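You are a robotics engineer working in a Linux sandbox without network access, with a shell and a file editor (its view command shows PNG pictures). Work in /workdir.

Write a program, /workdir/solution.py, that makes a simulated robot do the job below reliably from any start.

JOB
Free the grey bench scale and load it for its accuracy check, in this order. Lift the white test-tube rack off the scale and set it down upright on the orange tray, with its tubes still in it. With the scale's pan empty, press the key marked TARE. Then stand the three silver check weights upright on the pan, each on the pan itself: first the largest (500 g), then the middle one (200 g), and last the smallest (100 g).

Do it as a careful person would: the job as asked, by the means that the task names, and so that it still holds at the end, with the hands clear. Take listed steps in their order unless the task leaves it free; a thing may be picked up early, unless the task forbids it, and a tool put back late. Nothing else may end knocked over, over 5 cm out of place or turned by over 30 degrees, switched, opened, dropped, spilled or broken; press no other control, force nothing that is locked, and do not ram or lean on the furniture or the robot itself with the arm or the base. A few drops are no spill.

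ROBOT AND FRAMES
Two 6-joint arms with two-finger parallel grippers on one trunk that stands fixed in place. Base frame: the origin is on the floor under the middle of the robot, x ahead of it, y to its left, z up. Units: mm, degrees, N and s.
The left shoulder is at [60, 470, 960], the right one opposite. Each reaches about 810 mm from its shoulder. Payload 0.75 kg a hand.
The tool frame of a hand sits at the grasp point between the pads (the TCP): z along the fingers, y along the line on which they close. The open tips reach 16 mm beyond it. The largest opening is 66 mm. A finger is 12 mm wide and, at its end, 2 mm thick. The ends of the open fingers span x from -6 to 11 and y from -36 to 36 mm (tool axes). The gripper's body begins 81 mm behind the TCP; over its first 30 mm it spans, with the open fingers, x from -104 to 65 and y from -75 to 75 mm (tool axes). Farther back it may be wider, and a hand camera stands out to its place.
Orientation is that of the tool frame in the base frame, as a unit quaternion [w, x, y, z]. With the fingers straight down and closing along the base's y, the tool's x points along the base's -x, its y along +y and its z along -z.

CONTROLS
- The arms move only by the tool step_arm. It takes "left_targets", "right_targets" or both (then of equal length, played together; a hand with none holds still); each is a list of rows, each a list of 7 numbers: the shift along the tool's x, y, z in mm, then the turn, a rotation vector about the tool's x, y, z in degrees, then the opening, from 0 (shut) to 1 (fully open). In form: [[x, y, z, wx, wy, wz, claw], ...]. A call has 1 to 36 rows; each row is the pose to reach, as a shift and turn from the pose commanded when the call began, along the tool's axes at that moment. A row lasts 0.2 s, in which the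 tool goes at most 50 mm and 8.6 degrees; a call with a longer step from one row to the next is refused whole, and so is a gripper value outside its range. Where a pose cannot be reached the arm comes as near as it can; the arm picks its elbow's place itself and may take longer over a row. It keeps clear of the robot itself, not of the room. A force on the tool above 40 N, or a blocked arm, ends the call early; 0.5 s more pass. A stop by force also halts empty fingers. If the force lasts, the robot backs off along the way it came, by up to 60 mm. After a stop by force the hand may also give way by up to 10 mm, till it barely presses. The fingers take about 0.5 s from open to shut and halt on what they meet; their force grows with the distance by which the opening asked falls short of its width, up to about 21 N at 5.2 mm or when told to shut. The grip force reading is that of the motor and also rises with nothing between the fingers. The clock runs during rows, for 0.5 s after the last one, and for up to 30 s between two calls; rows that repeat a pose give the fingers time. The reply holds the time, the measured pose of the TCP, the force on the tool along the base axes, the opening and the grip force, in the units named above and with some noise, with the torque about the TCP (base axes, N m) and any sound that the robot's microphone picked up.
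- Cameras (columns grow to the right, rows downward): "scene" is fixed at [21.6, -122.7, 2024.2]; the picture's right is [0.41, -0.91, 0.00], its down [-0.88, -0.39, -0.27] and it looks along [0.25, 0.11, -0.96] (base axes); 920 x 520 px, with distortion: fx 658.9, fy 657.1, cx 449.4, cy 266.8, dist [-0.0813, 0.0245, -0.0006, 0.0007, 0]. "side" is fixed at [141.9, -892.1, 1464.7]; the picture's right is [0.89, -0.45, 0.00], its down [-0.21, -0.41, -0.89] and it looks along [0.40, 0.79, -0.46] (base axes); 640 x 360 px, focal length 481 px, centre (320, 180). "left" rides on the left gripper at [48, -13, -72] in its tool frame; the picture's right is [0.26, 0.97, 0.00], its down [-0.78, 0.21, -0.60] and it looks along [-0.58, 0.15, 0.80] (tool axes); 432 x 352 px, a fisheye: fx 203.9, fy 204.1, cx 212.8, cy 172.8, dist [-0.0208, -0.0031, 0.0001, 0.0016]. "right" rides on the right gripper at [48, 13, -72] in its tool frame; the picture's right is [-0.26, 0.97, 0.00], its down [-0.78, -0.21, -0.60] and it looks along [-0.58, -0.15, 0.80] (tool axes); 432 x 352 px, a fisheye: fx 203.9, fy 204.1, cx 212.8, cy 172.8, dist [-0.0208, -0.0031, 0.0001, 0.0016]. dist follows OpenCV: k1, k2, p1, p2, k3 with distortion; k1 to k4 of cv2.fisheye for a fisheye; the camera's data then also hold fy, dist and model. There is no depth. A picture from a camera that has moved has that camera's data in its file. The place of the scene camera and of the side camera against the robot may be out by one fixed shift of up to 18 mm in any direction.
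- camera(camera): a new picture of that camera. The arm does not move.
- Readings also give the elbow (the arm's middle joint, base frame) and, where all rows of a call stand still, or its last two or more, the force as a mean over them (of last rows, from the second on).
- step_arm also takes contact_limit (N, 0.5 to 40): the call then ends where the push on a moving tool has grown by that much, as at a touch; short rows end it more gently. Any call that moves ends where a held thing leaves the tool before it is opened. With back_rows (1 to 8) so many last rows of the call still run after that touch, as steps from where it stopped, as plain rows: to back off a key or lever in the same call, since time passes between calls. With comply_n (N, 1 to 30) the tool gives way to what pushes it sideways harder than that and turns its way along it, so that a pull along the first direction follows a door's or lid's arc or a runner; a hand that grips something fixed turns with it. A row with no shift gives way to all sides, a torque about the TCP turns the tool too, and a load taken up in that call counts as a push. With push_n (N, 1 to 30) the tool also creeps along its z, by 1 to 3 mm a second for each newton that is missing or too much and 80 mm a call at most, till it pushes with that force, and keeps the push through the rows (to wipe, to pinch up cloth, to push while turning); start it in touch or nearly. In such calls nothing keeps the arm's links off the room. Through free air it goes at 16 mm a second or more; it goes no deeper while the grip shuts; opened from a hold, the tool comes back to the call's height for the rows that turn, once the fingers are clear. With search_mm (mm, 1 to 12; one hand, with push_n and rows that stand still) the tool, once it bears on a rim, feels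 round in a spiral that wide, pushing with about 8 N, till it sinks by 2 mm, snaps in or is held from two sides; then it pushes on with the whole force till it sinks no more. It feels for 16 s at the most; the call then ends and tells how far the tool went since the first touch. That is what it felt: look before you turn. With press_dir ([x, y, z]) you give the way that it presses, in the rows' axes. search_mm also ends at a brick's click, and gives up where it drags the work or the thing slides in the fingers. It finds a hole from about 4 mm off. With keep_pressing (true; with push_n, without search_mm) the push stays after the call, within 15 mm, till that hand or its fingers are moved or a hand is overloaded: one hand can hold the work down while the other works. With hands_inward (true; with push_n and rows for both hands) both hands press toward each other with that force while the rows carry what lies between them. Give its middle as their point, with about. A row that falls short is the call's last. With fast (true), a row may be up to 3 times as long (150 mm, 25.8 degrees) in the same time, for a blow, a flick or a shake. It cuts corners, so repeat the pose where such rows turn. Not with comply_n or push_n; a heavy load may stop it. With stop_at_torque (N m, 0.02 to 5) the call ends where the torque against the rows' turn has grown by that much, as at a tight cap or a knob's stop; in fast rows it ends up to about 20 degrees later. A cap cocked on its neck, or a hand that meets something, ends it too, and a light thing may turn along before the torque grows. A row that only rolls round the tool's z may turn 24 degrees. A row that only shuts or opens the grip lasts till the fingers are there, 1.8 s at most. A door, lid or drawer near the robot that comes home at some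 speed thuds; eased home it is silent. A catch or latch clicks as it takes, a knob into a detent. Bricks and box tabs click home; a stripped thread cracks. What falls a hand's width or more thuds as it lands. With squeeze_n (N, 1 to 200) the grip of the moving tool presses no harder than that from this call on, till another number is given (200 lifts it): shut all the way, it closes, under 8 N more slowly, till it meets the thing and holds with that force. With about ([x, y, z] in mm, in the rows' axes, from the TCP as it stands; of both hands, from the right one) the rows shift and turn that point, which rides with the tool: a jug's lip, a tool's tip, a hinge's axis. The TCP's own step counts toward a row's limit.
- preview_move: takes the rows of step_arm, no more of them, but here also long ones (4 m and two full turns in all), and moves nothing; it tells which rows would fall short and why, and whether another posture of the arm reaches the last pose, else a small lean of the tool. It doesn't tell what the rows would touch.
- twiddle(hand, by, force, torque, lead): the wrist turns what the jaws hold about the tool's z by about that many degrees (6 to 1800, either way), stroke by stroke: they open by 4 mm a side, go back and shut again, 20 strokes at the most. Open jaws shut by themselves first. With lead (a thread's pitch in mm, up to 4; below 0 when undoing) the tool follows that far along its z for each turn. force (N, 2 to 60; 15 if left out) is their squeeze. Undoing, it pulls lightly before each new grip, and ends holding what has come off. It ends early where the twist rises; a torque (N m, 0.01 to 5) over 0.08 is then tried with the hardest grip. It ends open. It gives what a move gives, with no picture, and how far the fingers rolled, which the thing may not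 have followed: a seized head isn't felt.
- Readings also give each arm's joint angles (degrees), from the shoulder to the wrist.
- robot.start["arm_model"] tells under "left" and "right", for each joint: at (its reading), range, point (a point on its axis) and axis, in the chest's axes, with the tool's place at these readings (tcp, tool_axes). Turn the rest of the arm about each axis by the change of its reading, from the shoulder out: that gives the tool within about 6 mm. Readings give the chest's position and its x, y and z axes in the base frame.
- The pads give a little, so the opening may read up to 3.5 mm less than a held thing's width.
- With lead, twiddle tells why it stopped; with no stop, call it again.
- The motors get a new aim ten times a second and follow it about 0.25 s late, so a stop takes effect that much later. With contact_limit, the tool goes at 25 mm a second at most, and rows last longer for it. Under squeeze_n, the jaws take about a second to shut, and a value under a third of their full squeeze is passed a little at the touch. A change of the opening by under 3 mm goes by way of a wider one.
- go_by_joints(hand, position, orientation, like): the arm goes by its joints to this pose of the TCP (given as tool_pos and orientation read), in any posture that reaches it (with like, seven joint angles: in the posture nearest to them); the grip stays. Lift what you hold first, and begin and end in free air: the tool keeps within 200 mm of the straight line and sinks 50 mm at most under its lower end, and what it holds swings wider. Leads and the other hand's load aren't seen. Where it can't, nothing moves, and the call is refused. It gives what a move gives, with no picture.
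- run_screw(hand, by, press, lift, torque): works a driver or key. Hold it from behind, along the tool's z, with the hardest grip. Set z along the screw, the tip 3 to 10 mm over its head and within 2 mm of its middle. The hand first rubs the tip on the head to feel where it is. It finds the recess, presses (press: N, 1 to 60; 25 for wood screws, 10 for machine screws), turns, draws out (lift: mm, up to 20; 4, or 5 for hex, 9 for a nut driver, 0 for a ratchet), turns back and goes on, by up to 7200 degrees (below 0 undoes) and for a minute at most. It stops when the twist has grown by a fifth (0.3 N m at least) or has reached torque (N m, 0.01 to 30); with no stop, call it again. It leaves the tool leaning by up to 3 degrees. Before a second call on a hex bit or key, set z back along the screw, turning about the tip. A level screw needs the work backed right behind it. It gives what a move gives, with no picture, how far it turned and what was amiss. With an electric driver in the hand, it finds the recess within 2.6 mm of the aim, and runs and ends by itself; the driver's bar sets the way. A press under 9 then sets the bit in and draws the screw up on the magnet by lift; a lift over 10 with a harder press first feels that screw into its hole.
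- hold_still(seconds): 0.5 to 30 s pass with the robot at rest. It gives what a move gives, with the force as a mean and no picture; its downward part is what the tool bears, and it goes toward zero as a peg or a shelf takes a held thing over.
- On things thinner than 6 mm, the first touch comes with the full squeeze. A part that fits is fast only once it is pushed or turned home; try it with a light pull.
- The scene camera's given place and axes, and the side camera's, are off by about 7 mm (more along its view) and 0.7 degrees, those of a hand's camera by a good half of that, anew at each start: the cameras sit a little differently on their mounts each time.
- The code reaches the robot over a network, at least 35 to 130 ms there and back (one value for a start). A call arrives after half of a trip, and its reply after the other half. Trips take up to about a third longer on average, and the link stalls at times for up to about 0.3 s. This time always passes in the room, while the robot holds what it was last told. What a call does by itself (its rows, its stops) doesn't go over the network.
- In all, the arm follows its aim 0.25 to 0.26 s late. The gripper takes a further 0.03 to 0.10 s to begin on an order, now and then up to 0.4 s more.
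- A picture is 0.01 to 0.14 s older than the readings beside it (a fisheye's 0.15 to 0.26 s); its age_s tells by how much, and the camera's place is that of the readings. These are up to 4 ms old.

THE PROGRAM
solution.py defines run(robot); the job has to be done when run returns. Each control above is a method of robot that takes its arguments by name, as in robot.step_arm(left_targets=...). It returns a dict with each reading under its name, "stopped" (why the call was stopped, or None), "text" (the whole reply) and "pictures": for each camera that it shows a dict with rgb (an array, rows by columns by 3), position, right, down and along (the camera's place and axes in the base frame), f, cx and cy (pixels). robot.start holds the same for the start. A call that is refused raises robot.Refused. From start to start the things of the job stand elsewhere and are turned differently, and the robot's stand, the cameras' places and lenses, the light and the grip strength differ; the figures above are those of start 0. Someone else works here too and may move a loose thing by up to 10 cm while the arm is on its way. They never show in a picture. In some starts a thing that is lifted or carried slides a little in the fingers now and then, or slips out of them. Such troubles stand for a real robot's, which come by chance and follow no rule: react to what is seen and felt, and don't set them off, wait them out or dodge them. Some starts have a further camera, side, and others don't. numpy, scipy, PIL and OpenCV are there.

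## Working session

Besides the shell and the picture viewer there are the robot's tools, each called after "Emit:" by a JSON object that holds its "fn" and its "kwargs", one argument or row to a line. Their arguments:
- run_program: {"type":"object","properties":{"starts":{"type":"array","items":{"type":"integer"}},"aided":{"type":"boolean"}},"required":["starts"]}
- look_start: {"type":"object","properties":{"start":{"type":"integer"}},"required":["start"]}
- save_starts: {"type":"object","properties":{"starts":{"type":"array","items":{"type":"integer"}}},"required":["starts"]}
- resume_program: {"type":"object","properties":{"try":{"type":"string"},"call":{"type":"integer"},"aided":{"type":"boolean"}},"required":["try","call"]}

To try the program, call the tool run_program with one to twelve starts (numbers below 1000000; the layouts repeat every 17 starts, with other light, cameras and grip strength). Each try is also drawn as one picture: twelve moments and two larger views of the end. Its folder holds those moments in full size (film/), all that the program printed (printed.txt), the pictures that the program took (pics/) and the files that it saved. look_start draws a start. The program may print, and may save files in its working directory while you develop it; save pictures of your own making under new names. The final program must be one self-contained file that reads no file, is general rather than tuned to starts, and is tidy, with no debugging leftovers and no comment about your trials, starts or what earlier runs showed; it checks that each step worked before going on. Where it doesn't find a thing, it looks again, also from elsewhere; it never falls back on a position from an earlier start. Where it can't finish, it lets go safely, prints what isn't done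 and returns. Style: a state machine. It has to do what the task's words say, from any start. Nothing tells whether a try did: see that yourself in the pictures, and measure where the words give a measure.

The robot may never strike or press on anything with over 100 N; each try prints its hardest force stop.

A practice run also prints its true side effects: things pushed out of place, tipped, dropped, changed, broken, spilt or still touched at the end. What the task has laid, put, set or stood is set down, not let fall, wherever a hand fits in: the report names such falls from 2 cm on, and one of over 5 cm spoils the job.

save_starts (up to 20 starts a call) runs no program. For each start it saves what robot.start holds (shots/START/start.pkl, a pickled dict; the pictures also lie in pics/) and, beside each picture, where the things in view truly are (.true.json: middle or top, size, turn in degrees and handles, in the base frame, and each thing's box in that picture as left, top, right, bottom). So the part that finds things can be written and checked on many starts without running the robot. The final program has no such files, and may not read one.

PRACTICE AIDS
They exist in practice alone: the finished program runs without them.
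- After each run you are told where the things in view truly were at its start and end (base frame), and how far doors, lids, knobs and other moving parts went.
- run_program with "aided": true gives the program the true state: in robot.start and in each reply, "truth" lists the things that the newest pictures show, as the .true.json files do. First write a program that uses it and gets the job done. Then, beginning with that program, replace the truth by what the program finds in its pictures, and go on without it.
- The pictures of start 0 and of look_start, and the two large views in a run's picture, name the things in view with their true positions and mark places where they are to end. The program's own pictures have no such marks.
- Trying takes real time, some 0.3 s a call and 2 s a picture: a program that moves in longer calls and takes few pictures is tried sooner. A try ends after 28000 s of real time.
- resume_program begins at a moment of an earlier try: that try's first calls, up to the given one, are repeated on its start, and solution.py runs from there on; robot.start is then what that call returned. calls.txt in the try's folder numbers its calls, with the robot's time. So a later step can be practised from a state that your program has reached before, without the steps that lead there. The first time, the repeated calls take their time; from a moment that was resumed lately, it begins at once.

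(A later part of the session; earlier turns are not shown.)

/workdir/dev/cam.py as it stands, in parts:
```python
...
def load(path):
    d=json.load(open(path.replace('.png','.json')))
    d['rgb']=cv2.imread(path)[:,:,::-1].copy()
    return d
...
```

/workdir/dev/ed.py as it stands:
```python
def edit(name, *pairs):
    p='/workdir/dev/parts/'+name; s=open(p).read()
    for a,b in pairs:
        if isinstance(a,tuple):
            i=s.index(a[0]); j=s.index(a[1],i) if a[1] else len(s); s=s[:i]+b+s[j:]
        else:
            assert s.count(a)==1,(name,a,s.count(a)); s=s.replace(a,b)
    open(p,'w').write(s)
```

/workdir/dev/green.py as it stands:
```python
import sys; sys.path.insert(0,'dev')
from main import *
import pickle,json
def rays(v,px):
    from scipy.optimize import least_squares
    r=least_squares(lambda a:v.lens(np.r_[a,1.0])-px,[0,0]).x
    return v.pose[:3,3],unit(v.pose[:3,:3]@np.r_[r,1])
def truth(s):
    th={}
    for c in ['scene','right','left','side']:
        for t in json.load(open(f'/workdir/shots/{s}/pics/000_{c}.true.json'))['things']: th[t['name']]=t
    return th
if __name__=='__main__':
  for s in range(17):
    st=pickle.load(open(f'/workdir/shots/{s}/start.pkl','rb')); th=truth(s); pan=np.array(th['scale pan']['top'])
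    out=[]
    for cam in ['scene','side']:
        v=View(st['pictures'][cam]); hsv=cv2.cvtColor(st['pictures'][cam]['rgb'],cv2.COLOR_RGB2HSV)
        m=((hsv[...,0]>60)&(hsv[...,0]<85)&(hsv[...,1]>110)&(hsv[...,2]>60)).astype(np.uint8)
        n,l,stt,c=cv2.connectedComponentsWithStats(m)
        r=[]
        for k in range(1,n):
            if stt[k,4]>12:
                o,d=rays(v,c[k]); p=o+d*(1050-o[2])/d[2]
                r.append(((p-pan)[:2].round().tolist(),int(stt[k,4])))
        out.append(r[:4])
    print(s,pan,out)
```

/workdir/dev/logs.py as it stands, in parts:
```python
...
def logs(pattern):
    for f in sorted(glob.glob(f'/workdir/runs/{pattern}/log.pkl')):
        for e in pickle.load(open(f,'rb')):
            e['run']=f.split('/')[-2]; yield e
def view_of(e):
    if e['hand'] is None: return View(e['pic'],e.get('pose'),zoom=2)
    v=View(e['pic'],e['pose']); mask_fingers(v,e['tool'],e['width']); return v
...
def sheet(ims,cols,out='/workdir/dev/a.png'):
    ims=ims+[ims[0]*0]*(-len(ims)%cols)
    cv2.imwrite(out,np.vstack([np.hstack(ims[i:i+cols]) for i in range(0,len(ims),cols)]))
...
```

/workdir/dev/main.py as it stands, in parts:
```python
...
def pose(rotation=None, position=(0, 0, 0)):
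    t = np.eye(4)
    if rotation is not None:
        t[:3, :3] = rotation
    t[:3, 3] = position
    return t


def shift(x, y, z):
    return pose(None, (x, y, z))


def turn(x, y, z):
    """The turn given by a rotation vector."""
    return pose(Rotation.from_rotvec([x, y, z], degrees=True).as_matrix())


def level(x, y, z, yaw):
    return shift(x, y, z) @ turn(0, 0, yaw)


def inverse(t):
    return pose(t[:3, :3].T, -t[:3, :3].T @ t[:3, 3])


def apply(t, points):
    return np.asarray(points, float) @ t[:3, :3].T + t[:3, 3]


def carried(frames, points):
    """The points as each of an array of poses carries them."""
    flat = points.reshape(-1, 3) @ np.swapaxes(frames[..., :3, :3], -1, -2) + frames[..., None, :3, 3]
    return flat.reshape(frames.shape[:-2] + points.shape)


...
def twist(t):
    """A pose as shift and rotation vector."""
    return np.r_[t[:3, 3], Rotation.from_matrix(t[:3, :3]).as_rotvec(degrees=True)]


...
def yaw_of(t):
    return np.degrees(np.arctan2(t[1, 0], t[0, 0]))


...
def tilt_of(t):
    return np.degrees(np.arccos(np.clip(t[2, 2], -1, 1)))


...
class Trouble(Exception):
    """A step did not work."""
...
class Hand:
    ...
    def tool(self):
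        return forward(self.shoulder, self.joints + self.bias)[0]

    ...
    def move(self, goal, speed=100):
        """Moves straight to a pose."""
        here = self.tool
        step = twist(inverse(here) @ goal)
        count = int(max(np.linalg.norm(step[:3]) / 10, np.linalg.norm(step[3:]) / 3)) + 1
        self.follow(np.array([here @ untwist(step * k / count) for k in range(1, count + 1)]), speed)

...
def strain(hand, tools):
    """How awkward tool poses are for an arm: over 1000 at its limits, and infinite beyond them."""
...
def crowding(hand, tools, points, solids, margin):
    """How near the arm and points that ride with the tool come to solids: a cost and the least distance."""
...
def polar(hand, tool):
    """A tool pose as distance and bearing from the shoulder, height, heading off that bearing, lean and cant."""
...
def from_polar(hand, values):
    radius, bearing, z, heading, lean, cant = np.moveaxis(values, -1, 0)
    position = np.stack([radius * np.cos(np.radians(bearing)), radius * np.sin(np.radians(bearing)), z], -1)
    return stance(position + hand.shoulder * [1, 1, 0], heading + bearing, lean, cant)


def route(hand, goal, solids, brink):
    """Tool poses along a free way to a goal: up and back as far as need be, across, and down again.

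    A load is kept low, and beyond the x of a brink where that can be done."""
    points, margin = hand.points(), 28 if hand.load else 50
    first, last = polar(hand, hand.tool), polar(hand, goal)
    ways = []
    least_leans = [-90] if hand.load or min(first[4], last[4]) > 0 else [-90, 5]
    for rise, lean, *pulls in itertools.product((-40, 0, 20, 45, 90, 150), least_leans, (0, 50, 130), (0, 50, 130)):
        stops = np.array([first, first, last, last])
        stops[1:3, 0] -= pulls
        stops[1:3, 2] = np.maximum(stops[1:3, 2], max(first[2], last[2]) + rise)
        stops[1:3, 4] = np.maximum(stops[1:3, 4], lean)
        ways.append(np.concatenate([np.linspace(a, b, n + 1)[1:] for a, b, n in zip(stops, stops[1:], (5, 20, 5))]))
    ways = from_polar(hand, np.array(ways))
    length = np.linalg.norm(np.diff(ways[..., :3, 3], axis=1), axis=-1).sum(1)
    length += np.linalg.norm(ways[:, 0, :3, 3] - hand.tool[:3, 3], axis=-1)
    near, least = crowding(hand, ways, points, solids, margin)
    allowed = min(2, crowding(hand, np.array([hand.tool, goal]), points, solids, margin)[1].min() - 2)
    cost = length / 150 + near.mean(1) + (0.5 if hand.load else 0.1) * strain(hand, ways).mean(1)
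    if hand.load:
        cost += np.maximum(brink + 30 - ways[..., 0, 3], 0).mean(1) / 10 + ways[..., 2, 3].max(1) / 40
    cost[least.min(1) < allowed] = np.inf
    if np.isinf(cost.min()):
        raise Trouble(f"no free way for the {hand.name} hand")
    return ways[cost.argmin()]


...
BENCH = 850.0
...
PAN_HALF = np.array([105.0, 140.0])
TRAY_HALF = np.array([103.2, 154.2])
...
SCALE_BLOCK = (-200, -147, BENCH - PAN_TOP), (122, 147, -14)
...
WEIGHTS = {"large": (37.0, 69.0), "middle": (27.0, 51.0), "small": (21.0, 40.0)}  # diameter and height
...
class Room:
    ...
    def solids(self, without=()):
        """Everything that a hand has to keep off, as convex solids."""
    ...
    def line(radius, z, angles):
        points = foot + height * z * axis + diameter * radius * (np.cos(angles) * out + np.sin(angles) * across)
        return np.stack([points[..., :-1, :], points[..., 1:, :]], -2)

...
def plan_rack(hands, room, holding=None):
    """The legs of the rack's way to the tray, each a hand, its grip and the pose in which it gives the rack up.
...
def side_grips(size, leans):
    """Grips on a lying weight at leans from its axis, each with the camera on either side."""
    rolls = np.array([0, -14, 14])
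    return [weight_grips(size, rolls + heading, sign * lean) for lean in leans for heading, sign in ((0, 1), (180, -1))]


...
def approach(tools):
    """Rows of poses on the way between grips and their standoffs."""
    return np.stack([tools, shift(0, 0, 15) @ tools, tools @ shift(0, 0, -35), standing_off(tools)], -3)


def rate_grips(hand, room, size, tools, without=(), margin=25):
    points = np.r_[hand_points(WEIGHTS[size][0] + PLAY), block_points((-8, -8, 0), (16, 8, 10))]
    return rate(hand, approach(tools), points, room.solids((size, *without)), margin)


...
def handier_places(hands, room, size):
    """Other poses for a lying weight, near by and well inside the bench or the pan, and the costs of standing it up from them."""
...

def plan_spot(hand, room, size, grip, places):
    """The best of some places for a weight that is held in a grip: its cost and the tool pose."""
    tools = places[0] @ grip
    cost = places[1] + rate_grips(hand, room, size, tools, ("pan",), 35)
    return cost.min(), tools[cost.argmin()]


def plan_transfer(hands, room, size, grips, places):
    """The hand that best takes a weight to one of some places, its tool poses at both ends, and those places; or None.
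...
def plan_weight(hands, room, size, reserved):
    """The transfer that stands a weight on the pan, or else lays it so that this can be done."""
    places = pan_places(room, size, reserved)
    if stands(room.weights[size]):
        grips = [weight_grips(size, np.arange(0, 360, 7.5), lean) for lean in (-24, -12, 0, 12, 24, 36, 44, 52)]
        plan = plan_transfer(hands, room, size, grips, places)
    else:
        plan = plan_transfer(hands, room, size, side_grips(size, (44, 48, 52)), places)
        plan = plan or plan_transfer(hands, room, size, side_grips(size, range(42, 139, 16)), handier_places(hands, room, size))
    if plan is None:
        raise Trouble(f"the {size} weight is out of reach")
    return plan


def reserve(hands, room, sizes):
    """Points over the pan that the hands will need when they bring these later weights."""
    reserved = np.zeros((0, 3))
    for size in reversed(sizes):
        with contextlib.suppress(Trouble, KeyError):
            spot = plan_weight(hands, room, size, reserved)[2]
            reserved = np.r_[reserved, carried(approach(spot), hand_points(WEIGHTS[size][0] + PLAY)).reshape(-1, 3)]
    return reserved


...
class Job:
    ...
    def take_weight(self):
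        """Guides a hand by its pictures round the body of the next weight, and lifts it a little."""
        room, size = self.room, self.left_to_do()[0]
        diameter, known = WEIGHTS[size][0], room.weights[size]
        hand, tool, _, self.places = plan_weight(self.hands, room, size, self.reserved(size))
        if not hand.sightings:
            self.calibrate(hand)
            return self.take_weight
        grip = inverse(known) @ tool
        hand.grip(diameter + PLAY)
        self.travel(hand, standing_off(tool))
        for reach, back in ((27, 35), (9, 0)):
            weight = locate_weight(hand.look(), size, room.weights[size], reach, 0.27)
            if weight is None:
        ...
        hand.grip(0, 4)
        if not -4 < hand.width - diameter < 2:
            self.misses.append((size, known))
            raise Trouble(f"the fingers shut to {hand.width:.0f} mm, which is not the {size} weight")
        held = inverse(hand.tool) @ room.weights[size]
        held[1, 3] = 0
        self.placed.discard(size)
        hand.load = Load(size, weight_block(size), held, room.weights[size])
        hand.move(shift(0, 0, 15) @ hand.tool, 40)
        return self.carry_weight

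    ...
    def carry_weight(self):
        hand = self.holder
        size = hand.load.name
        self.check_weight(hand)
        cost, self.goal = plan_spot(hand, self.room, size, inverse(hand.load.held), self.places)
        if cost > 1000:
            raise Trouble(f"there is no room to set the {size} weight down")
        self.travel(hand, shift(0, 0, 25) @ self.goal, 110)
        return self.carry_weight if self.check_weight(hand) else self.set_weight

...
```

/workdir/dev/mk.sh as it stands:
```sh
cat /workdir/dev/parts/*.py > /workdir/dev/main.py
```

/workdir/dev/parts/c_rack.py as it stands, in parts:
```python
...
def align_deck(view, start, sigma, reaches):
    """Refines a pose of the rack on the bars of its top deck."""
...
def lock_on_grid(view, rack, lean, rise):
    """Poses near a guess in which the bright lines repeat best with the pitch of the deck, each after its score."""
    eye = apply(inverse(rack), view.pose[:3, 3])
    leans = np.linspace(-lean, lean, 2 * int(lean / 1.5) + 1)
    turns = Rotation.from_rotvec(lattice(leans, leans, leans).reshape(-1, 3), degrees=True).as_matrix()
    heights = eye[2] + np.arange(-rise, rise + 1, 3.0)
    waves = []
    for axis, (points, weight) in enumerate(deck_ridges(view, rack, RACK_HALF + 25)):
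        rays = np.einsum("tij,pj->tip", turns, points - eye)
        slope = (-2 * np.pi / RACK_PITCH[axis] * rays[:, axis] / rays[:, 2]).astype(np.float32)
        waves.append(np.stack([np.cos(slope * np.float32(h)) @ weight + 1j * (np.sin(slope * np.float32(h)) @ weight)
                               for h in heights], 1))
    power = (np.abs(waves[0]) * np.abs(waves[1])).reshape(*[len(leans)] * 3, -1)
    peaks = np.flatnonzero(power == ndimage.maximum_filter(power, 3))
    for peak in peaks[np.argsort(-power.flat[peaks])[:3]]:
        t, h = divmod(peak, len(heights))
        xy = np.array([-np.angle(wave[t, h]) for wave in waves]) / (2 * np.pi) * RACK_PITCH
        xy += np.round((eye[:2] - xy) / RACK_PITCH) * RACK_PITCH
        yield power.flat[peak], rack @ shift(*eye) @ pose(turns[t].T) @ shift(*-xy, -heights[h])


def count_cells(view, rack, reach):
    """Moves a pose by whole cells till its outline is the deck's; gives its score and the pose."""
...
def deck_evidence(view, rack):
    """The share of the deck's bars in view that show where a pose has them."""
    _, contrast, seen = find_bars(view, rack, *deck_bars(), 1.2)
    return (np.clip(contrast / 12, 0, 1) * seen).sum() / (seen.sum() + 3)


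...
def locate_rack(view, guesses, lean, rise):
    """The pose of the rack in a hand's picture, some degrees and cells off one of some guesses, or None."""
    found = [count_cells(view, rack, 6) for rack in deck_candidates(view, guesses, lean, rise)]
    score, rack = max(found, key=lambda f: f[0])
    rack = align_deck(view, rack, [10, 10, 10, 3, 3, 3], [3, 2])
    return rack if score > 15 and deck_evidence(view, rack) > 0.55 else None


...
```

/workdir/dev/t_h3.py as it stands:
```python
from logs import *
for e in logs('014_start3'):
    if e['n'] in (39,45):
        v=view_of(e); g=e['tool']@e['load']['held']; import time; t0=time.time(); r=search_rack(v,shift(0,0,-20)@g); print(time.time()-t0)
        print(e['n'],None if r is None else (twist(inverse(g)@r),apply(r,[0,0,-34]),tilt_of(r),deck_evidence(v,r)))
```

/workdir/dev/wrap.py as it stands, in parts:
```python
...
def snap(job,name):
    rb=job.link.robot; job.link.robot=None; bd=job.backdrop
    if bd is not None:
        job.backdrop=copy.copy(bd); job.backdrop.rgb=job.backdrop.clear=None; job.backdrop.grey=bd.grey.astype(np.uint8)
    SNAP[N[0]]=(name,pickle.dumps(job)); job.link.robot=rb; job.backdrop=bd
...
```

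```bash
cd /workdir/dev; cat > t_h4.py <<'E'
from logs import *
import time
for e in logs('014_start3'):
    if e['n'] in (39,45):
        v=view_of(e); g=shift(0,0,-20)@e['tool']@e['load']['held']
        T=e['truth'].get('test-tube rack') or [t for k,t in e['truth'].items() if 'rack' in k][0]
        print(e['n'],{k:T[k] for k in T if k in('centre','top','yaw','tilt')}, g[:3,3], yaw_of(g))
        sw=list(itertools.product(range(-36,37,12),range(-24,25,12),(-10,0,10)))
        t0=time.time()
        locks=sorted(((p,s,r) for s in sw for p,r in lock_on_grid(v,g@turn(0,0,s[0])@turn(s[1],0,0)@turn(0,s[2],0),6,57)),key=lambda l:-l[0])
        print(time.time()-t0)
        for i,(p,s,r) in enumerate(locks[:40]):
            r=align_deck(v,r,[10,10,10,3,3,3],[4,2.5]); sc,r=count_cells(v,r,6); r=align_deck(v,r,[10,10,10,3,3,3],[3,2])
            print(i,int(p),s,round(sc,1),round(deck_evidence(v,r),2),twist(inverse(g)@r))
        break
E
python t_h4.py
```

```text
39 {'centre': [371.0, -26.0, 985.0], 'yaw': 154.0, 'tilt': 5} [ 340.   -39.8 1031.3] -0.011706794700742875
4.5325846672058105
0 7237427 (-24, -24, 0) 0.0 0.0 [-155.3  -54.7   87.3  -18.6   -0.8  -16.6]
1 7181386 (-12, -24, 10) 0.0 0.0 [-137.5  -65.1  101.3  -17.6    5.7  -13.2]
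2 7110132 (-24, -24, 10) 0.0 0.0 [-147.1  -30.3   98.8  -16.1    8.6  -19.3]
3 7037058 (-36, -24, -10) 0.0 0.0 [-155.6   21.6   76.   -18.6    0.6  -40.2]
4 7032206 (-36, -24, -10) 0.0 0.0 [-177.4   -4.7   72.2  -20.3   -2.3  -27.1]
5 6680424 (-36, -24, 0) 0.0 0.0 [-156.    -7.7   83.7  -18.2    2.6  -28.9]
6 6680120 (-36, -24, 0) 0.0 0.0 [-133.3   15.9   95.6  -16.    10.2  -42.8]
7 6508046 (-24, -24, -10) 0.0 0.0 [-170.   -41.1   61.1  -21.   -10.2  -13.9]
8 6428260 (-36, -24, 10) 0.0 0.0 [-151.4   -1.5  100.7  -15.2   10.3  -31.2]
9 5756678 (-12, -24, 0) 0.0 0.0 [-138.9  -78.1   89.5  -18.3   -2.7   -4.8]
10 4932722 (0, -24, 10) 1.5 0.5 [  67.3 -100.8   92.   -18.5    2.6   -7.2]
11 4482955 (-12, -24, -10) 0.0 0.0 [-156.3  -74.5   68.4  -19.4  -13.6   -8. ]
12 3153128 (0, -24, 0) 0.0 0.0 [-117.3  -80.    84.9  -18.    -7.1   -4.6]
13 3129144 (12, -24, 10) 0.0 0.0 [ -96.4 -106.8  103.   -18.7    0.6    4.7]
14 3104234 (36, -24, 10) 0.0 0.0 [ -46.6 -125.5  107.8  -18.6   -0.6   40.2]
15 3103958 (36, -24, 10) 0.0 0.0 [ -55.9 -126.7  107.1  -18.6   -3.3   28.5]
16 2759963 (12, -24, 0) 0.0 0.0 [-115.  -112.1   91.6  -17.1   -9.     7.2]
17 2385165 (24, -24, 10) 0.0 0.0 [ -64.7 -125.7  107.1  -18.7   -1.4   16.6]
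18 2257680 (-24, 0, 10) 14.0 0.72 [ 48.2  -5.9  -9.4  -4.3  -0.4 -25.3]
19 2196643 (0, -24, -10) 0.0 0.0 [-134.1  -83.7   66.1  -17.3  -16.8   -2. ]
20 2191778 (-24, 0, 0) 15.0 0.73 [ 48.3  -5.8  -9.5  -4.3  -0.3 -25.3]
21 2156179 (-24, 0, 0) 14.1 0.72 [ 48.2  -6.   -9.5  -4.4  -0.3 -25.3]
22 2126100 (-24, 0, -10) 13.1 0.72 [ 48.2  -5.9  -9.3  -4.4  -0.4 -25.3]
23 2005777 (-12, -12, 10) 0.0 0.0 [-137.   -89.5   95.2   -5.1    5.1   -7. ]
24 1924719 (-12, -12, 10) 0.0 0.0 [-137.7  -77.2   94.6  -18.     5.4  -17.9]
25 1889052 (0, -12, 10) 0.0 0.0 [-117.6  -93.3   92.4   -6.5    3.3   -6.9]
26 1779353 (-24, -12, 10) 14.1 0.72 [ 48.2  -6.   -9.4  -4.3  -0.3 -25.3]
27 1749542 (-24, -12, 0) 15.1 0.72 [ 48.2  -6.   -9.4  -4.4  -0.3 -25.3]
28 1744616 (-24, -12, 10) 14.1 0.72 [ 48.3  -5.9  -9.4  -4.3  -0.4 -25.3]
29 1739345 (-24, -12, 0) 15.1 0.73 [ 48.3  -5.8  -9.4  -4.3  -0.5 -25.3]
30 1735246 (-24, -12, 0) 15.2 0.73 [ 48.2  -6.   -9.5  -4.5  -0.2 -25.4]
31 1673116 (-24, -12, 10) 6.8 0.53 [ 48.4  -8.6 -16.1 -11.    0.5 -26.3]
32 1588520 (-24, -24, 0) 4.2 0.45 [ 45.8  -9.2 -23.2 -17.4   1.1 -24.4]
33 1555337 (-24, -24, 0) 5.6 0.45 [ 45.7  -9.2 -23.3 -17.4   1.2 -24.3]
34 1506210 (-24, 0, 10) 7.9 0.72 [ 48.2  -5.7  -9.7  -4.2  -0.1 -25.2]
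35 1480928 (-24, -12, -10) 15.2 0.73 [ 48.3  -5.9  -9.5  -4.3  -0.4 -25.3]
36 1460057 (-24, -12, -10) 13.2 0.73 [ 48.2  -5.9  -9.4  -4.3  -0.4 -25.3]
37 1452551 (-24, 0, 10) 9.2 0.72 [ 48.2  -5.8  -9.5  -4.2  -0.2 -25.3]
38 1444864 (-24, 12, 0) 14.3 0.72 [ 48.2  -5.9  -9.2  -4.3  -0.5 -25.3]
39 1424457 (-24, 12, -10) 13.0 0.72 [ 48.2  -5.9  -9.4  -4.3  -0.5 -25.3]
```

```bash
cd /workdir/dev; python - <<'E'
from ed import edit
edit('c_rack.py',("heights = eye[2] + np.arange(-rise, rise + 1, 3.0)","heights = max(eye[2] - rise, 55) + np.arange(0, 2 * rise + 1, 3.0)"),
("return rack if score > 15 and","return rack if score > 11 and"))
E
sh mk.sh; python t_h4.py | head -12; python t_h3.py
```

```text
39 {'centre': [371.0, -26.0, 985.0], 'yaw': 154.0, 'tilt': 5} [ 340.   -39.8 1031.3] -0.011706794700742875
4.92875337600708
0 2827999 (-24, -12, 0) 24.0 0.56 [  63.    29.  -110.9   -3.7   -1.5  -24.9]
1 2437068 (-24, -12, 10) 21.8 0.56 [  63.    29.1 -110.9   -3.6   -1.5  -24.9]
2 2334686 (-24, -12, 0) 17.9 0.56 [  45.9   -7.3 -107.8   -3.7   -1.5  -25. ]
3 2283832 (-24, 0, 10) 15.1 0.72 [ 48.2  -5.9  -9.4  -4.4  -0.4 -25.3]
4 2204366 (-24, -12, -10) 24.2 0.56 [  63.    29.1 -111.    -3.7   -1.5  -24.9]
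5 2193459 (-24, 0, 0) 15.1 0.73 [ 48.2  -5.9  -9.5  -4.4  -0.3 -25.3]
6 2163214 (-24, 0, 0) 15.0 0.72 [ 48.3  -5.8  -9.4  -4.2  -0.4 -25.2]
7 2147819 (-24, 0, -10) 14.1 0.72 [ 48.2  -5.9  -9.4  -4.3  -0.4 -25.3]
8 2121443 (-24, 0, 10) 14.3 0.63 [ 109.2   29.3 -110.    -3.7   -1.9  -25. ]
9 1833838 (-24, -12, -10) 19.1 0.56 [  45.9   -7.3 -107.9   -3.7   -1.4  -25. ]
6.21451997756958
39 (array([  63. ,   29.3, -131. ,   -3.7,   -1.5,  -24.9]), array([403.5, -14.3, 886.1]), np.float64(4.480059400157039), np.float64(0.556173041315362))
6.750627040863037
45 None
```

```bash
cd /workdir/dev; python - <<'E'
from ed import edit
edit('c_rack.py',("heights = max(eye[2] - rise, 55) + np.arange(0, 2 * rise + 1, 3.0)","heights = np.arange(max(eye[2] - rise, 55), max(eye[2] + rise, 55) + 1, 3.0)"),
("deck_evidence(view, rack) > 0.55 else None","deck_evidence(view, rack) > 0.58 else None"))
E
sh mk.sh; python t_h3.py; cat t_ev.py; cat t_lie.py
```

```text
6.099183797836304
39 (array([ 48.3,  -5.7, -29.4,  -4.3,  -0.5, -25.3]), array([388. , -48.6, 988.1]), np.float64(4.8683135767320245), np.float64(0.7251163110500429))
6.4458701610565186
45 (array([ 47.6,  -5.2, -29.7,  -4.4,  -0.9, -25. ]), array([387.6, -48.2, 987.8]), np.float64(5.029285154426262), np.float64(0.7389255616723037))
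from logs import *
ev=[]
for run in ('014_start10','014_start13','014_start15','014_start2','014_start6','013_start1','012_start0'):
    es=[e for e in logs(run) if e['hand'] and e['tag'] in('take_rack','pass_rack','set_rack') and not e.get('load') and e['room']['rack'] is not None]
    for e in es:
        h=(inverse(e['room']['rack'])@e['tool'])[:3,3]
        if 50<h[2]<130 and abs(h[0])<70 and abs(h[1])<140:
            v=view_of(e); r=locate_rack(v,[e['room']['rack']],6,18); ev.append(f"{run[-2:]}:{e['n']} "+('None' if r is None else f'{deck_evidence(v,r):.2f}'))
print(ev)
from t_plan import *
from multiprocessing import Pool
def one(s):
    rng=np.random.default_rng(s)
    rb=R(); rb.start=pickle.load(open(f'/workdir/shots/{s}/start.pkl','rb')); th=truth(s)
    if 'scale pan' not in th or any(k+' check weight' not in th for k in WEIGHTS): return ''
    room=room_of(th); hands=[Hand(Link(rb),n) for n in ('left','right')]; room.rack=room.beds()[0]; out=f'{s}: '
    for size in WEIGHTS:
        w=room.weights[size]
        for k in range(4):
            xy=w[:2,3]+rng.normal(0,25,2); xy[0]=max(xy[0],room.front+20)
            room.weights[size]=shift(*xy,BENCH)@lying(size,rng.uniform(0,360))
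            try:
                h,t,p,_=plan_weight(hands,room,size,np.zeros((0,3))); q=p@inverse(t)@room.weights[size]
                if stands(q): out+='D'
                else:
                    room.weights[size]=q
                    try: h,t,p,_=plan_weight(hands,room,size,np.zeros((0,3))); out+='T' if stands(p@inverse(t)@q) else 't'
                    except Trouble: out+='x'
            except Trouble: out+='-'
        room.weights[size]=w
        h,t,p,_=plan_weight(hands,room,size,np.zeros((0,3))); room.weights[size]=p@inverse(t)@w; out+=' '
    return out
with Pool(2) as p: print('| '.join(p.map(one,range(17))))
```

```bash
cd /workdir; for s in 4 5 10 15; do echo == $s; cat runs/015_start$s/printed.txt | cut -c1-170 | head -40; done
```

```text
== 4
  sabotage large call 135 row 12 of 36
  ! 135 carry_weight thud
[136] carry_weight: the large weight is no longer in the hand
  sabotage middle call 180 row 23 of 36
[181] carry_weight: the middle weight is no longer in the hand
  sabotage small call 226 row 12 of 36
  ! 226 carry_weight thud
[227] carry_weight: the small weight is no longer in the hand
[249] carry_weight: there is no room to set the small weight down
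[249] carry_weight: there is no room to set the small weight down
[249] carry_weight: there is no room to set the small weight down
[249] carry_weight: there is no room to set the small weight down
[249] carry_weight: there is no room to set the small weight down
[249] carry_weight: there is no room to set the small weight down
[249] carry_weight: there is no room to set the small weight down
[249] carry_weight: there is no room to set the small weight down
[249] carry_weight: there is no room to set the small weight down
[249] carry_weight: there is no room to set the small weight down
[249] carry_weight: there is no room to set the small weight down
Not done: standing the small weight on the pan
calls 257
== 5
  sabotage large call 102 row 9 of 30
  ! 102 carry_weight thud
[102] carry_weight: the large weight is no longer in the hand
  sabotage middle call 143 row 17 of 36
  ! 143 carry_weight thud
[144] carry_weight: the middle weight is no longer in the hand
  sabotage small call 192 row 11 of 36
  ! 192 carry_weight thud, thud
[193] carry_weight: the small weight is no longer in the hand
[202] take_weight: the small weight is out of reach
[207] take_weight: the small weight is out of reach
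[212] take_weight: the small weight is out of reach
[217] take_weight: the small weight is out of reach
[222] take_weight: the small weight is out of reach
[227] take_weight: the small weight is out of reach
[232] take_weight: the small weight is out of reach
[237] take_weight: the small weight is out of reach
[242] take_weight: the small weight is out of reach
[247] take_weight: the small weight is out of reach
[252] take_weight: the small weight is out of reach
Not done: standing the small weight on the pan
calls 253
== 10
  sabotage large call 89 row 15 of 36
  ! 89 carry_weight thud
[90] carry_weight: the large weight is no longer in the hand
  sabotage middle call 136 row 21 of 36
[136] carry_weight: the left hand stopped in row 26 (left hand): the held thing left the tool; the commanded pose is now the measured one
  sabotage small call 182 row 15 of 36
  ! 182 carry_weight thud, thud, thud, thud
[183] carry_weight: the small weight is no longer in the hand
[194] take_weight: the small weight is not where it was seen
[204] take_weight: the small weight is not where it was seen
[211] take_weight: the small weight is out of reach
[216] take_weight: the small weight is out of reach
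[221] take_weight: the small weight is out of reach
[226] take_weight: the small weight is out of reach
[234] take_weight: the small weight is not where it was seen
[244] take_weight: the small weight is not where it was seen
[251] take_weight: the small weight is out of reach
[259] take_weight: the small weight is not where it was seen
[266] take_weight: the small weight is out of reach
Not done: standing the small weight on the pan
calls 267
== 15
  sabotage large call 109 row 10 of 36
  ! 109 carry_weight thud
[110] carry_weight: the large weight is no longer in the hand
  sabotage middle call 161 row 6 of 23
[161] carry_weight: the middle weight is no longer in the hand
  sabotage small call 214 row 9 of 33
  ! 214 carry_weight thud
[214] carry_weight: the small weight is no longer in the hand
The scale is tared and loaded.
calls 252
```

```bash
cd /workdir/dev; cat > t_nr.py <<'E'
from logs import *
S=pickle.load(open('/workdir/runs/015_start4/snap.pkl','rb'))
print([(n,v[0]) for n,v in S.items() if n>220])
job=pickle.loads(S[249][1]) 
print(S[249][0])
S2=[n for n in S if S[n][0]=='take_weight' and n>227]
h=job.holder
if h:
    print(h.name,h.width,h.load.held, 'tool',polar(h,h.tool)); print(job.room.weights)
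    places=job.places; print(len(places[0]), tilt_of(places[0][0]))
    tools=places[0]@inverse(h.load.held)
    c=rate_grips(h,job.room,'small',tools,('pan',),35); print(np.sort(c)[:10], np.sort(places[1]+c)[:10]); print(np.sort(strain(h,approach(tools)).max(-1))[:10])
E
python t_nr.py; cat ../runs/015_start4/trace.txt | head -c 1500
```

```text
[(225, 'carry_weight'), (227, 'recover'), (229, 'survey'), (232, 'take_weight'), (236, 'take_weight'), (249, 'give_up')]
give_up
right 19.9 [[  0.    0.    1.  -16.8]
 [  0.2  -1.   -0.    0. ]
 [  1.    0.2  -0.    8.6]
 [  0.    0.    0.    1. ]] tool [534.1  41.6 878.    1.6  -0.7 -14.1]
{'large': array([[   1. ,    0. ,    0. ,  490.3],
       [   0. ,    1. ,   -0. , -401. ],
       [  -0. ,    0. ,    1. ,  961. ],
       [   0. ,    0. ,    0. ,    1. ]]), 'middle': array([[   1. ,   -0. ,    0. ,  488.2],
       [  -0. ,    1. ,    0. , -270.3],
       [  -0. ,   -0. ,    1. ,  961. ],
       [   0. ,    0. ,    0. ,    1. ]]), 'small': array([[  -0. ,    0.7,   -0.7,  457.2],
       [  -0. ,   -0.7,   -0.7, -100.5],
       [  -1. ,    0. ,    0. ,  861.9],
       [   0. ,    0. ,    0. ,    1. ]])}
162 89.99999999999999
[1001.8 1001.9 1002.9 1006.1 1006.4 1007.1 1007.6 1007.6 1007.7 1008.7] [1090.5 1098.3 1123.  2067.7 2073.2 2152.9 2179.5 2192.4 2216.1 2741.1]
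[0.  0.  0.  0.  0.  0.1 0.1 0.1 0.1 0.1]
survey@0 take_rack@3 take_rack@9 take_rack@11 carry_rack@37 carry_rack@39 pass_rack@40 carry_rack@71 set_rack@74 survey@93 press_tare@97 survey@114 take_weight@117 carry_weight@134 recover@136 survey@138 take_weight@141 take_weight@144 carry_weight@155 set_weight@157 survey@164 take_weight@167 carry_weight@179 recover@181 survey@183 take_weight@186 carry_weight@200 set_weight@201 survey@208 take_weight@211 carry_weight@225 recover@227 survey@229 take_weight@232 take_weight@236 carry_weight@249 recover@249 carry_weight@249 recover@249 carry_weight@249 recover@249 carry_weight@249 recover@249 carry_weight@249 recover@249 carry_weight@249 recover@249 carry_weight@249 recover@249 carry_weight@249 recover@249 carry_weight@249 recover@249 carry_weight@249 recover@249 carry_weight@249 give_up@249
[('tray', 0.7), ('scale', 1.5), ('rack 62', 1.6), ('rack 25', 1.8), ('rack 62', 2.3), ('rack 25', 1.8), ('key', 1.8), ('large', 1.5), ('large', 1.5), ('middle', 1.5), ('middle', 1.6), ('small', 1.6), ('small', 1.6)]
```

```bash
cd /workdir/dev; cat > t_dr.py <<'E'
from logs import *
import sys
for run in sys.argv[1:]:
    S=pickle.load(open(f'/workdir/runs/{run}/snap.pkl','rb')); es=list(logs(run)); prev=None
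    for n,(name,blob) in S.items():
        if name!='survey': continue
        job=pickle.loads(blob)
        for k,p in job.fallen.items():
            if prev is not None and prev==(k,tuple(p[:3,3])): continue
            prev=(k,tuple(p[:3,3]))
            e=[e for e in es if e['n']>n and e['hand'] is None][0]
            t=[t for kk,t in e['truth'].items() if kk.startswith(k) or (k=='rack' and kk.endswith('rack'))][0]
            print(run,n,k,'held at',p[:3,3],'pan',job.room.pan[:2,3],'front',job.room.front.round(),'->',t['centre'],'tilt',t.get('tilt'))
E
python t_dr.py 015_start4 015_start5 015_start10 015_start15; python - <<'E'
from logs import *
from green import truth
for s in range(17):
    th=truth(s)
    if 'scale pan' not in th: continue
    p=th['scale pan']; P=level(*p['top'],p.get('yaw',0))
    print(s,np.array(p['top']),round(p.get('yaw',0)),[ (np.array(th[k+' check weight']['centre'])-p['top'])[:2] for k in WEIGHTS if k+' check weight' in th])
E
```

```text
015_start4 138 large held at [ 491.8 -402.6  997.2] pan [ 473.3 -313.2] front 294.0 -> [428.0, -527.0, 868.0] tilt 90
015_start4 183 middle held at [ 493.8 -223.9 1001.3] pan [ 473.3 -313.2] front 294.0 -> [569.0, -372.0, 987.0] tilt 0
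015_start4 229 small held at [ 411.2 -314.4  989.3] pan [ 473.3 -313.2] front 294.0 -> [457.0, -113.0, 861.0] tilt 90
015_start5 104 large held at [ 396.9 -336.8  987.4] pan [ 373.5 -244.1] front 194.0 -> [282.0, -522.0, 884.0] tilt 0
015_start5 146 middle held at [ 395.8 -201.4  989.5] pan [ 373.5 -244.1] front 194.0 -> [344.0, -510.0, 875.0] tilt 0
015_start5 195 small held at [ 313.4 -243.7  991.1] pan [ 373.5 -244.1] front 194.0 -> [-44.0, 968.0, 11.0] tilt 90
015_start10 92 large held at [407.5 380.  990.5] pan [464.4 471.5] front 286.0 -> [338.0, 310.0, 884.0] tilt 0
015_start10 138 middle held at [549.3 462.8 991.9] pan [464.4 471.5] front 286.0 -> [573.0, 450.0, 987.0] tilt 0
015_start10 185 small held at [485.2 471.1 991.5] pan [464.4 471.5] front 286.0 -> [-146.0, -330.0, 11.0] tilt 90
015_start15 112 large held at [ 482.8   86.3 1000.9] pan [467.3 173.9] front 287.0 -> [322.0, -60.0, 868.0] tilt 90
015_start15 163 middle held at [405.3  85.7 990.3] pan [467.3 173.9] front 287.0 -> [486.0, -87.0, 864.0] tilt 90
015_start15 216 small held at [449.4 175.1 986.5] pan [467.3 173.9] front 287.0 -> [367.0, 400.0, 861.0] tilt 90
0 [ 480. -158.  961.] -90 [array([  51., -266.]), array([ 131., -279.]), array([-151.,  233.])]
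1 [ 430. -165.  961.] -90 [array([ -69., -315.]), array([ 192., -260.]), array([-114.,  233.])]
2 [ 430. -214.  961.] -90 [array([ -32., -335.]), array([  25., -267.]), array([-136.,  289.])]
3 [ 430. -317.  961.] -90 [array([  43., -215.]), array([  42., -348.]), array([-107.,  184.])]
4 [ 480. -320.  961.] -90 [array([  65., -208.]), array([ 164., -259.]), array([-54., 177.])]
5 [ 380. -233.  961.] -90 [array([ -90., -291.]), array([  82., -341.]), array([ -8., 217.])]
6 [ 480. -140.  961.] -90 [array([-139., -222.]), array([  20., -199.]), array([-133.,  262.])]
7 [ 480. -252.  961.] -90 [array([  60., -276.]), array([ 171., -260.]), array([-160.,  327.])]
8 [ 480. -140.  961.] -90 [array([  12., -341.]), array([  98., -216.]), array([-145.,  327.])]
9 [ 530. -169.  961.] -90 [array([  66., -255.]), array([  56., -339.]), array([-119.,  278.])]
10 [480. 501. 961.] -90 [array([-159., -200.]), array([ 183., -179.]), array([-116.,  344.])]
11 [ 480. -135.  961.] -90 [array([-158., -268.]), array([ 154., -302.]), array([-145.,  247.])]
12 [ 380. -185.  961.] -90 [array([  61., -276.]), array([ 152., -300.]), array([-125.,  246.])]
13 [511. 180. 961.] -90 [array([ -99., -290.]), array([  77., -232.]), array([-181.,  256.])]
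14 [ 480. -161.  961.] -90 [array([ -84., -314.]), array([ -25., -312.]), array([-116.,  363.])]
15 [480. 188. 961.] -90 [array([-164., -190.]), array([  40., -249.]), array([-133.,  313.])]
16 [ 430. -103.  961.] -90 [array([  46., -266.]), array([ 132., -322.]), array([-142.,  243.])]
```

```bash
cd /workdir/dev; python - <<'E'
from ed import edit
edit('m_plan.py',(("def route(hand",None),'''def detours(hand, goal):
    """Ways to a goal: up and back by more or less, across, and down again. A load may rise late, or sink early."""
    first, last = polar(hand, hand.tool), polar(hand, goal)
    if hand.load:
        spans = [(0, 1)] + ([(0.25, 1), (0.4, 1), (0.55, 1)] if first[2] < last[2] else [(0, 0.85), (0, 0.7)])
        choices = spans, (0, 20, 50, 100), [-90], (-80, -40, 0, 50, 130), (0, 50, 130)
    else:
        least_leans = [-90] if min(first[4], last[4]) > 0 else [-90, 5]
        choices = [(0, 1)], (-40, 0, 20, 45, 90, 150), least_leans, (0, 50, 130), (0, 50, 130)
    ways = []
    for span, rise, lean, *pulls in itertools.product(*choices):
        stops = first + np.outer([0, *np.repeat(span, 2), 1], last - first)
        stops[:, 2] = np.repeat([first[2], last[2]], 3)
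        stops[2:4, 2] = np.maximum(stops[2:4, 2], max(first[2], last[2]) + rise)
        stops[2:4, 4] = np.maximum(stops[2:4, 4], lean)
        stops[1:5, 0] -= np.repeat(pulls, 2) * [span[0] > 0, 1, 1, span[1] < 1]
        counts = [6 * (span[0] > 0), 5, 20 - 6 * (span != (0, 1)), 5, 6 * (span[1] < 1)]
        ways.append(np.concatenate([np.linspace(a, b, n + 1)[1:] for a, b, n in zip(stops, stops[1:], counts)]))
    return from_polar(hand, np.array(ways))


def route(hand, goal, solids, brink):
    """Tool poses along the best free way to a goal. A load is kept low, above all near the x of a brink."""
    points, margin, ways = hand.points(), 28 if hand.load else 50, detours(hand, goal)
    places = ways[..., :3, 3]
    steps = np.linalg.norm(np.diff(places, axis=1, prepend=np.tile(hand.tool[:3, 3], (len(ways), 1, 1))), axis=-1)
    cost = steps.sum(1) / 150 + (0.5 if hand.load else 0.1) * strain(hand, ways).mean(1)
    if hand.load:
        near_brink = 1 + np.maximum(brink + 150 - places[..., 0], 0) / 50
        cost += (steps * (places[..., 2] - BENCH) * near_brink).sum(1) / 10000
    allowed = min(2, crowding(hand, np.array([hand.tool, goal]), points, solids, margin)[1].min() - 2)
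    best, choice = np.inf, None
    for group in np.array_split(np.argsort(cost), len(ways) // 10):
        if cost[group[0]] < best:
            near, least = crowding(hand, ways[group], points, solids, margin)
            total = np.where(least.min(1) < allowed, np.inf, cost[group] + near.mean(1))
            if total.min() < best:
                best, choice = total.min(), group[total.argmin()]
    if choice is None:
        raise Trouble(f"no free way for the {hand.name} hand")
    return ways[choice]
'''))
edit('p_moves.py',
('''def plan_spot(hand, room, size, grip, places):
    """The best of some places for a weight that is held in a grip: its cost and the tool pose."""
    tools = places[0] @ grip
    cost = places[1] + rate_grips(hand, room, size, tools, ("pan",), 35)
''','''def plan_spot(hand, room, size, grip, places, leeway=0):
    """The best of some places for a weight that is held in a grip, judged a leeway higher: its cost and the tool pose."""
    tools = places[0] @ grip
    cost = places[1] + rate_grips(hand, room, size, shift(0, 0, leeway) @ tools, ("pan",), 35)
'''),
('''or else lays it so that this can be done."""''','''or else lays it so that this can be done; or None."""'''),
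(('''        plan = plan_transfer(hands, room, size, grips, places)
    else:''','def reserve('),'''        return plan_transfer(hands, room, size, grips, places)
    return (plan_transfer(hands, room, size, side_grips(size, (44, 48, 52)), places)
            or plan_transfer(hands, room, size, side_grips(size, range(42, 139, 16)), handier_places(hands, room, size)))


'''),
('''        with contextlib.suppress(Trouble, KeyError):
            spot = plan_weight(hands, room, size, reserved)[2]
            reserved = np.r_[reserved, carried(approach(spot), ''','''        plan = size in room.weights and plan_weight(hands, room, size, reserved)
        if plan:
            reserved = np.r_[reserved, carried(approach(plan[2]), '''))
edit('r_job.py',
('''        hand, tool, _, self.places = plan_weight(self.hands, room, size, self.reserved(size))
''','''        plan = plan_weight(self.hands, room, size, self.reserved(size))
        if plan is None:
            self.misses.append((size, known))
            raise Trouble(f"the {size} weight is out of reach")
        hand, tool, _, self.places = plan
'''),
('''inverse(hand.load.held), self.places)
        if cost > 1000:
            raise Trouble(f"there is no room to set the {size} weight down")
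''','''inverse(hand.load.held), self.places, 5)
        if cost > 1000:  # no room in this grip: back to where it came from, to be taken anew
            self.goal = hand.load.refuge @ inverse(hand.load.held)
            self.troubles += 1
'''),
('''        hand.move(shift(0, 0, 15) @ hand.tool, 40)
        return self.carry_weight''','''        hand.move(shift(0, 0, 18) @ hand.tool, 40)
        return self.carry_weight'''))
E
sh mk.sh; cat > t_rt.py <<'E'
from logs import *
import time,sys
import main
ims=[]
for run in sys.argv[1:]:
    S=pickle.load(open(f'/workdir/runs/{run}/snap.pkl','rb')); im=np.full((330,800,3),255,np.uint8)
    for n,(name,blob) in S.items():
        if name not in('carry_weight','carry_rack'): continue
        job=pickle.loads(blob); h=job.holder; room=job.room; c=room.pan[:2,3]
        px=lambda p:tuple(int(a) for a in ((c[1]-p[1])*.6+400,(c[0]-p[0])*.6+160))
        if name=='carry_weight':
            cost,goal=plan_spot(h,room,h.load.name,inverse(h.load.held),job.places,5); goal=shift(0,0,25)@goal
        else:
            legs=plan_rack(job.hands,room,(h,job.pinch)); goal=shift(0,0,45*(len(legs)==1))@legs[0][2]@inverse(h.load.held)
        t0=time.time(); so=room.solids((h.load.name,)); w=route(h,goal,so,room.front); t=time.time()-t0
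        near,least=crowding(h,w,h.points(),so,28)
        print(run,n,h.load.name,h.name,'t %.1f'%t,'least',least.min().round(),least[8:-5].min().round(),'strain',strain(h,w).max().round(1),'zmax',(w@h.load.held)[:,2,3].max().round())
        P=(np.r_[h.tool[None],w]@h.load.held)[:,:3,3]
        for a,b in zip(P,P[1:]):
            z=b[2]-(70 if h.load.name=='rack' else 0); cv2.line(im,px(a),px(b),(255,0,0) if z<900 else (0,0,255),2)
        for fr,(lo,hi) in ((room.pan,SCALE_BLOCK),(room.pan,(-PAN_HALF,PAN_HALF)),(room.tray,(-TRAY_HALF,TRAY_HALF))):
            cv2.polylines(im,[np.array([px(apply(fr,[x,y,0])) for x,y in((lo[0],lo[1]),(hi[0],lo[1]),(hi[0],hi[1]),(lo[0],hi[1]))])],True,(0,0,0))
        cv2.line(im,px((room.front,2000)),px((room.front,-2000)),(0,128,0))
    cv2.putText(im,run,(4,16),0,.5,0); ims.append(im)
sheet(ims,2)
E
python t_rt.py 015_start4 015_start5 015_start10 015_start15 2>&1 | tail -40
```

```text
015_start4 37 rack right t 0.2 least 19.0 21.0 strain 1.4 zmax 1053.0
015_start4 39 rack right t 0.2 least 84.0 84.0 strain 1.4 zmax 1053.0
015_start4 71 rack left t 0.2 least 29.0 55.0 strain 1.3 zmax 1053.0
015_start4 134 large right t 0.1 least 25.0 25.0 strain 0.4 zmax 986.0
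015_start4 155 large right t 0.1 least 15.0 15.0 strain 1.0 zmax 1010.0
015_start4 179 middle right t 0.9 least 13.0 21.0 strain 0.1 zmax 1006.0
015_start4 200 middle right t 0.2 least 16.0 23.0 strain 1.4 zmax 986.0
015_start4 225 small right t 0.2 least 20.0 25.0 strain 6.5 zmax 986.0
015_start5 27 rack right t 0.2 least 22.0 22.0 strain 0.3 zmax 1053.0
015_start5 29 rack right t 0.2 least 21.0 22.0 strain 0.3 zmax 1053.0
015_start5 54 rack left t 0.2 least 22.0 23.0 strain 0.3 zmax 1054.0
015_start5 101 large right t 0.1 least 9.0 25.0 strain 0.0 zmax 986.0
015_start5 115 large right t 0.1 least 9.0 25.0 strain 0.0 zmax 986.0
015_start5 142 middle right t 0.9 least 9.0 25.0 strain 0.0 zmax 986.0
015_start5 162 middle right t 0.7 least 13.0 13.0 strain 0.0 zmax 986.0
015_start5 191 small right t 0.1 least 23.0 25.0 strain 1.4 zmax 986.0
015_start10 35 rack left t 0.2 least 23.0 23.0 strain 0.1 zmax 1054.0
015_start10 88 large left t 0.1 least 7.0 24.0 strain 0.7 zmax 986.0
015_start10 105 large left t 0.3 least 25.0 25.0 strain 0.9 zmax 986.0
015_start10 135 middle left t 0.3 least 8.0 25.0 strain 1.3 zmax 986.0
015_start10 155 middle left t 0.1 least 17.0 25.0 strain 0.0 zmax 986.0
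015_start10 181 small left t 0.7 least 19.0 19.0 strain 1.5 zmax 1006.0
015_start15 41 rack left t 0.3 least 15.0 15.0 strain 0.6 zmax 1052.0
015_start15 108 large right t 0.4 least 7.0 25.0 strain 5.1 zmax 986.0
015_start15 131 large right t 0.1 least 25.0 26.0 strain 5.7 zmax 1007.0
015_start15 160 middle right t 0.1 least 18.0 18.0 strain 2.1 zmax 986.0
015_start15 185 middle right t 0.1 least 25.0 41.0 strain 4.8 zmax 1000.0
015_start15 213 small left t 0.2 least 3.0 25.0 strain 0.0 zmax 986.0
015_start15 237 small left t 0.2 least 15.0 19.0 strain 1.3 zmax 1002.0
```

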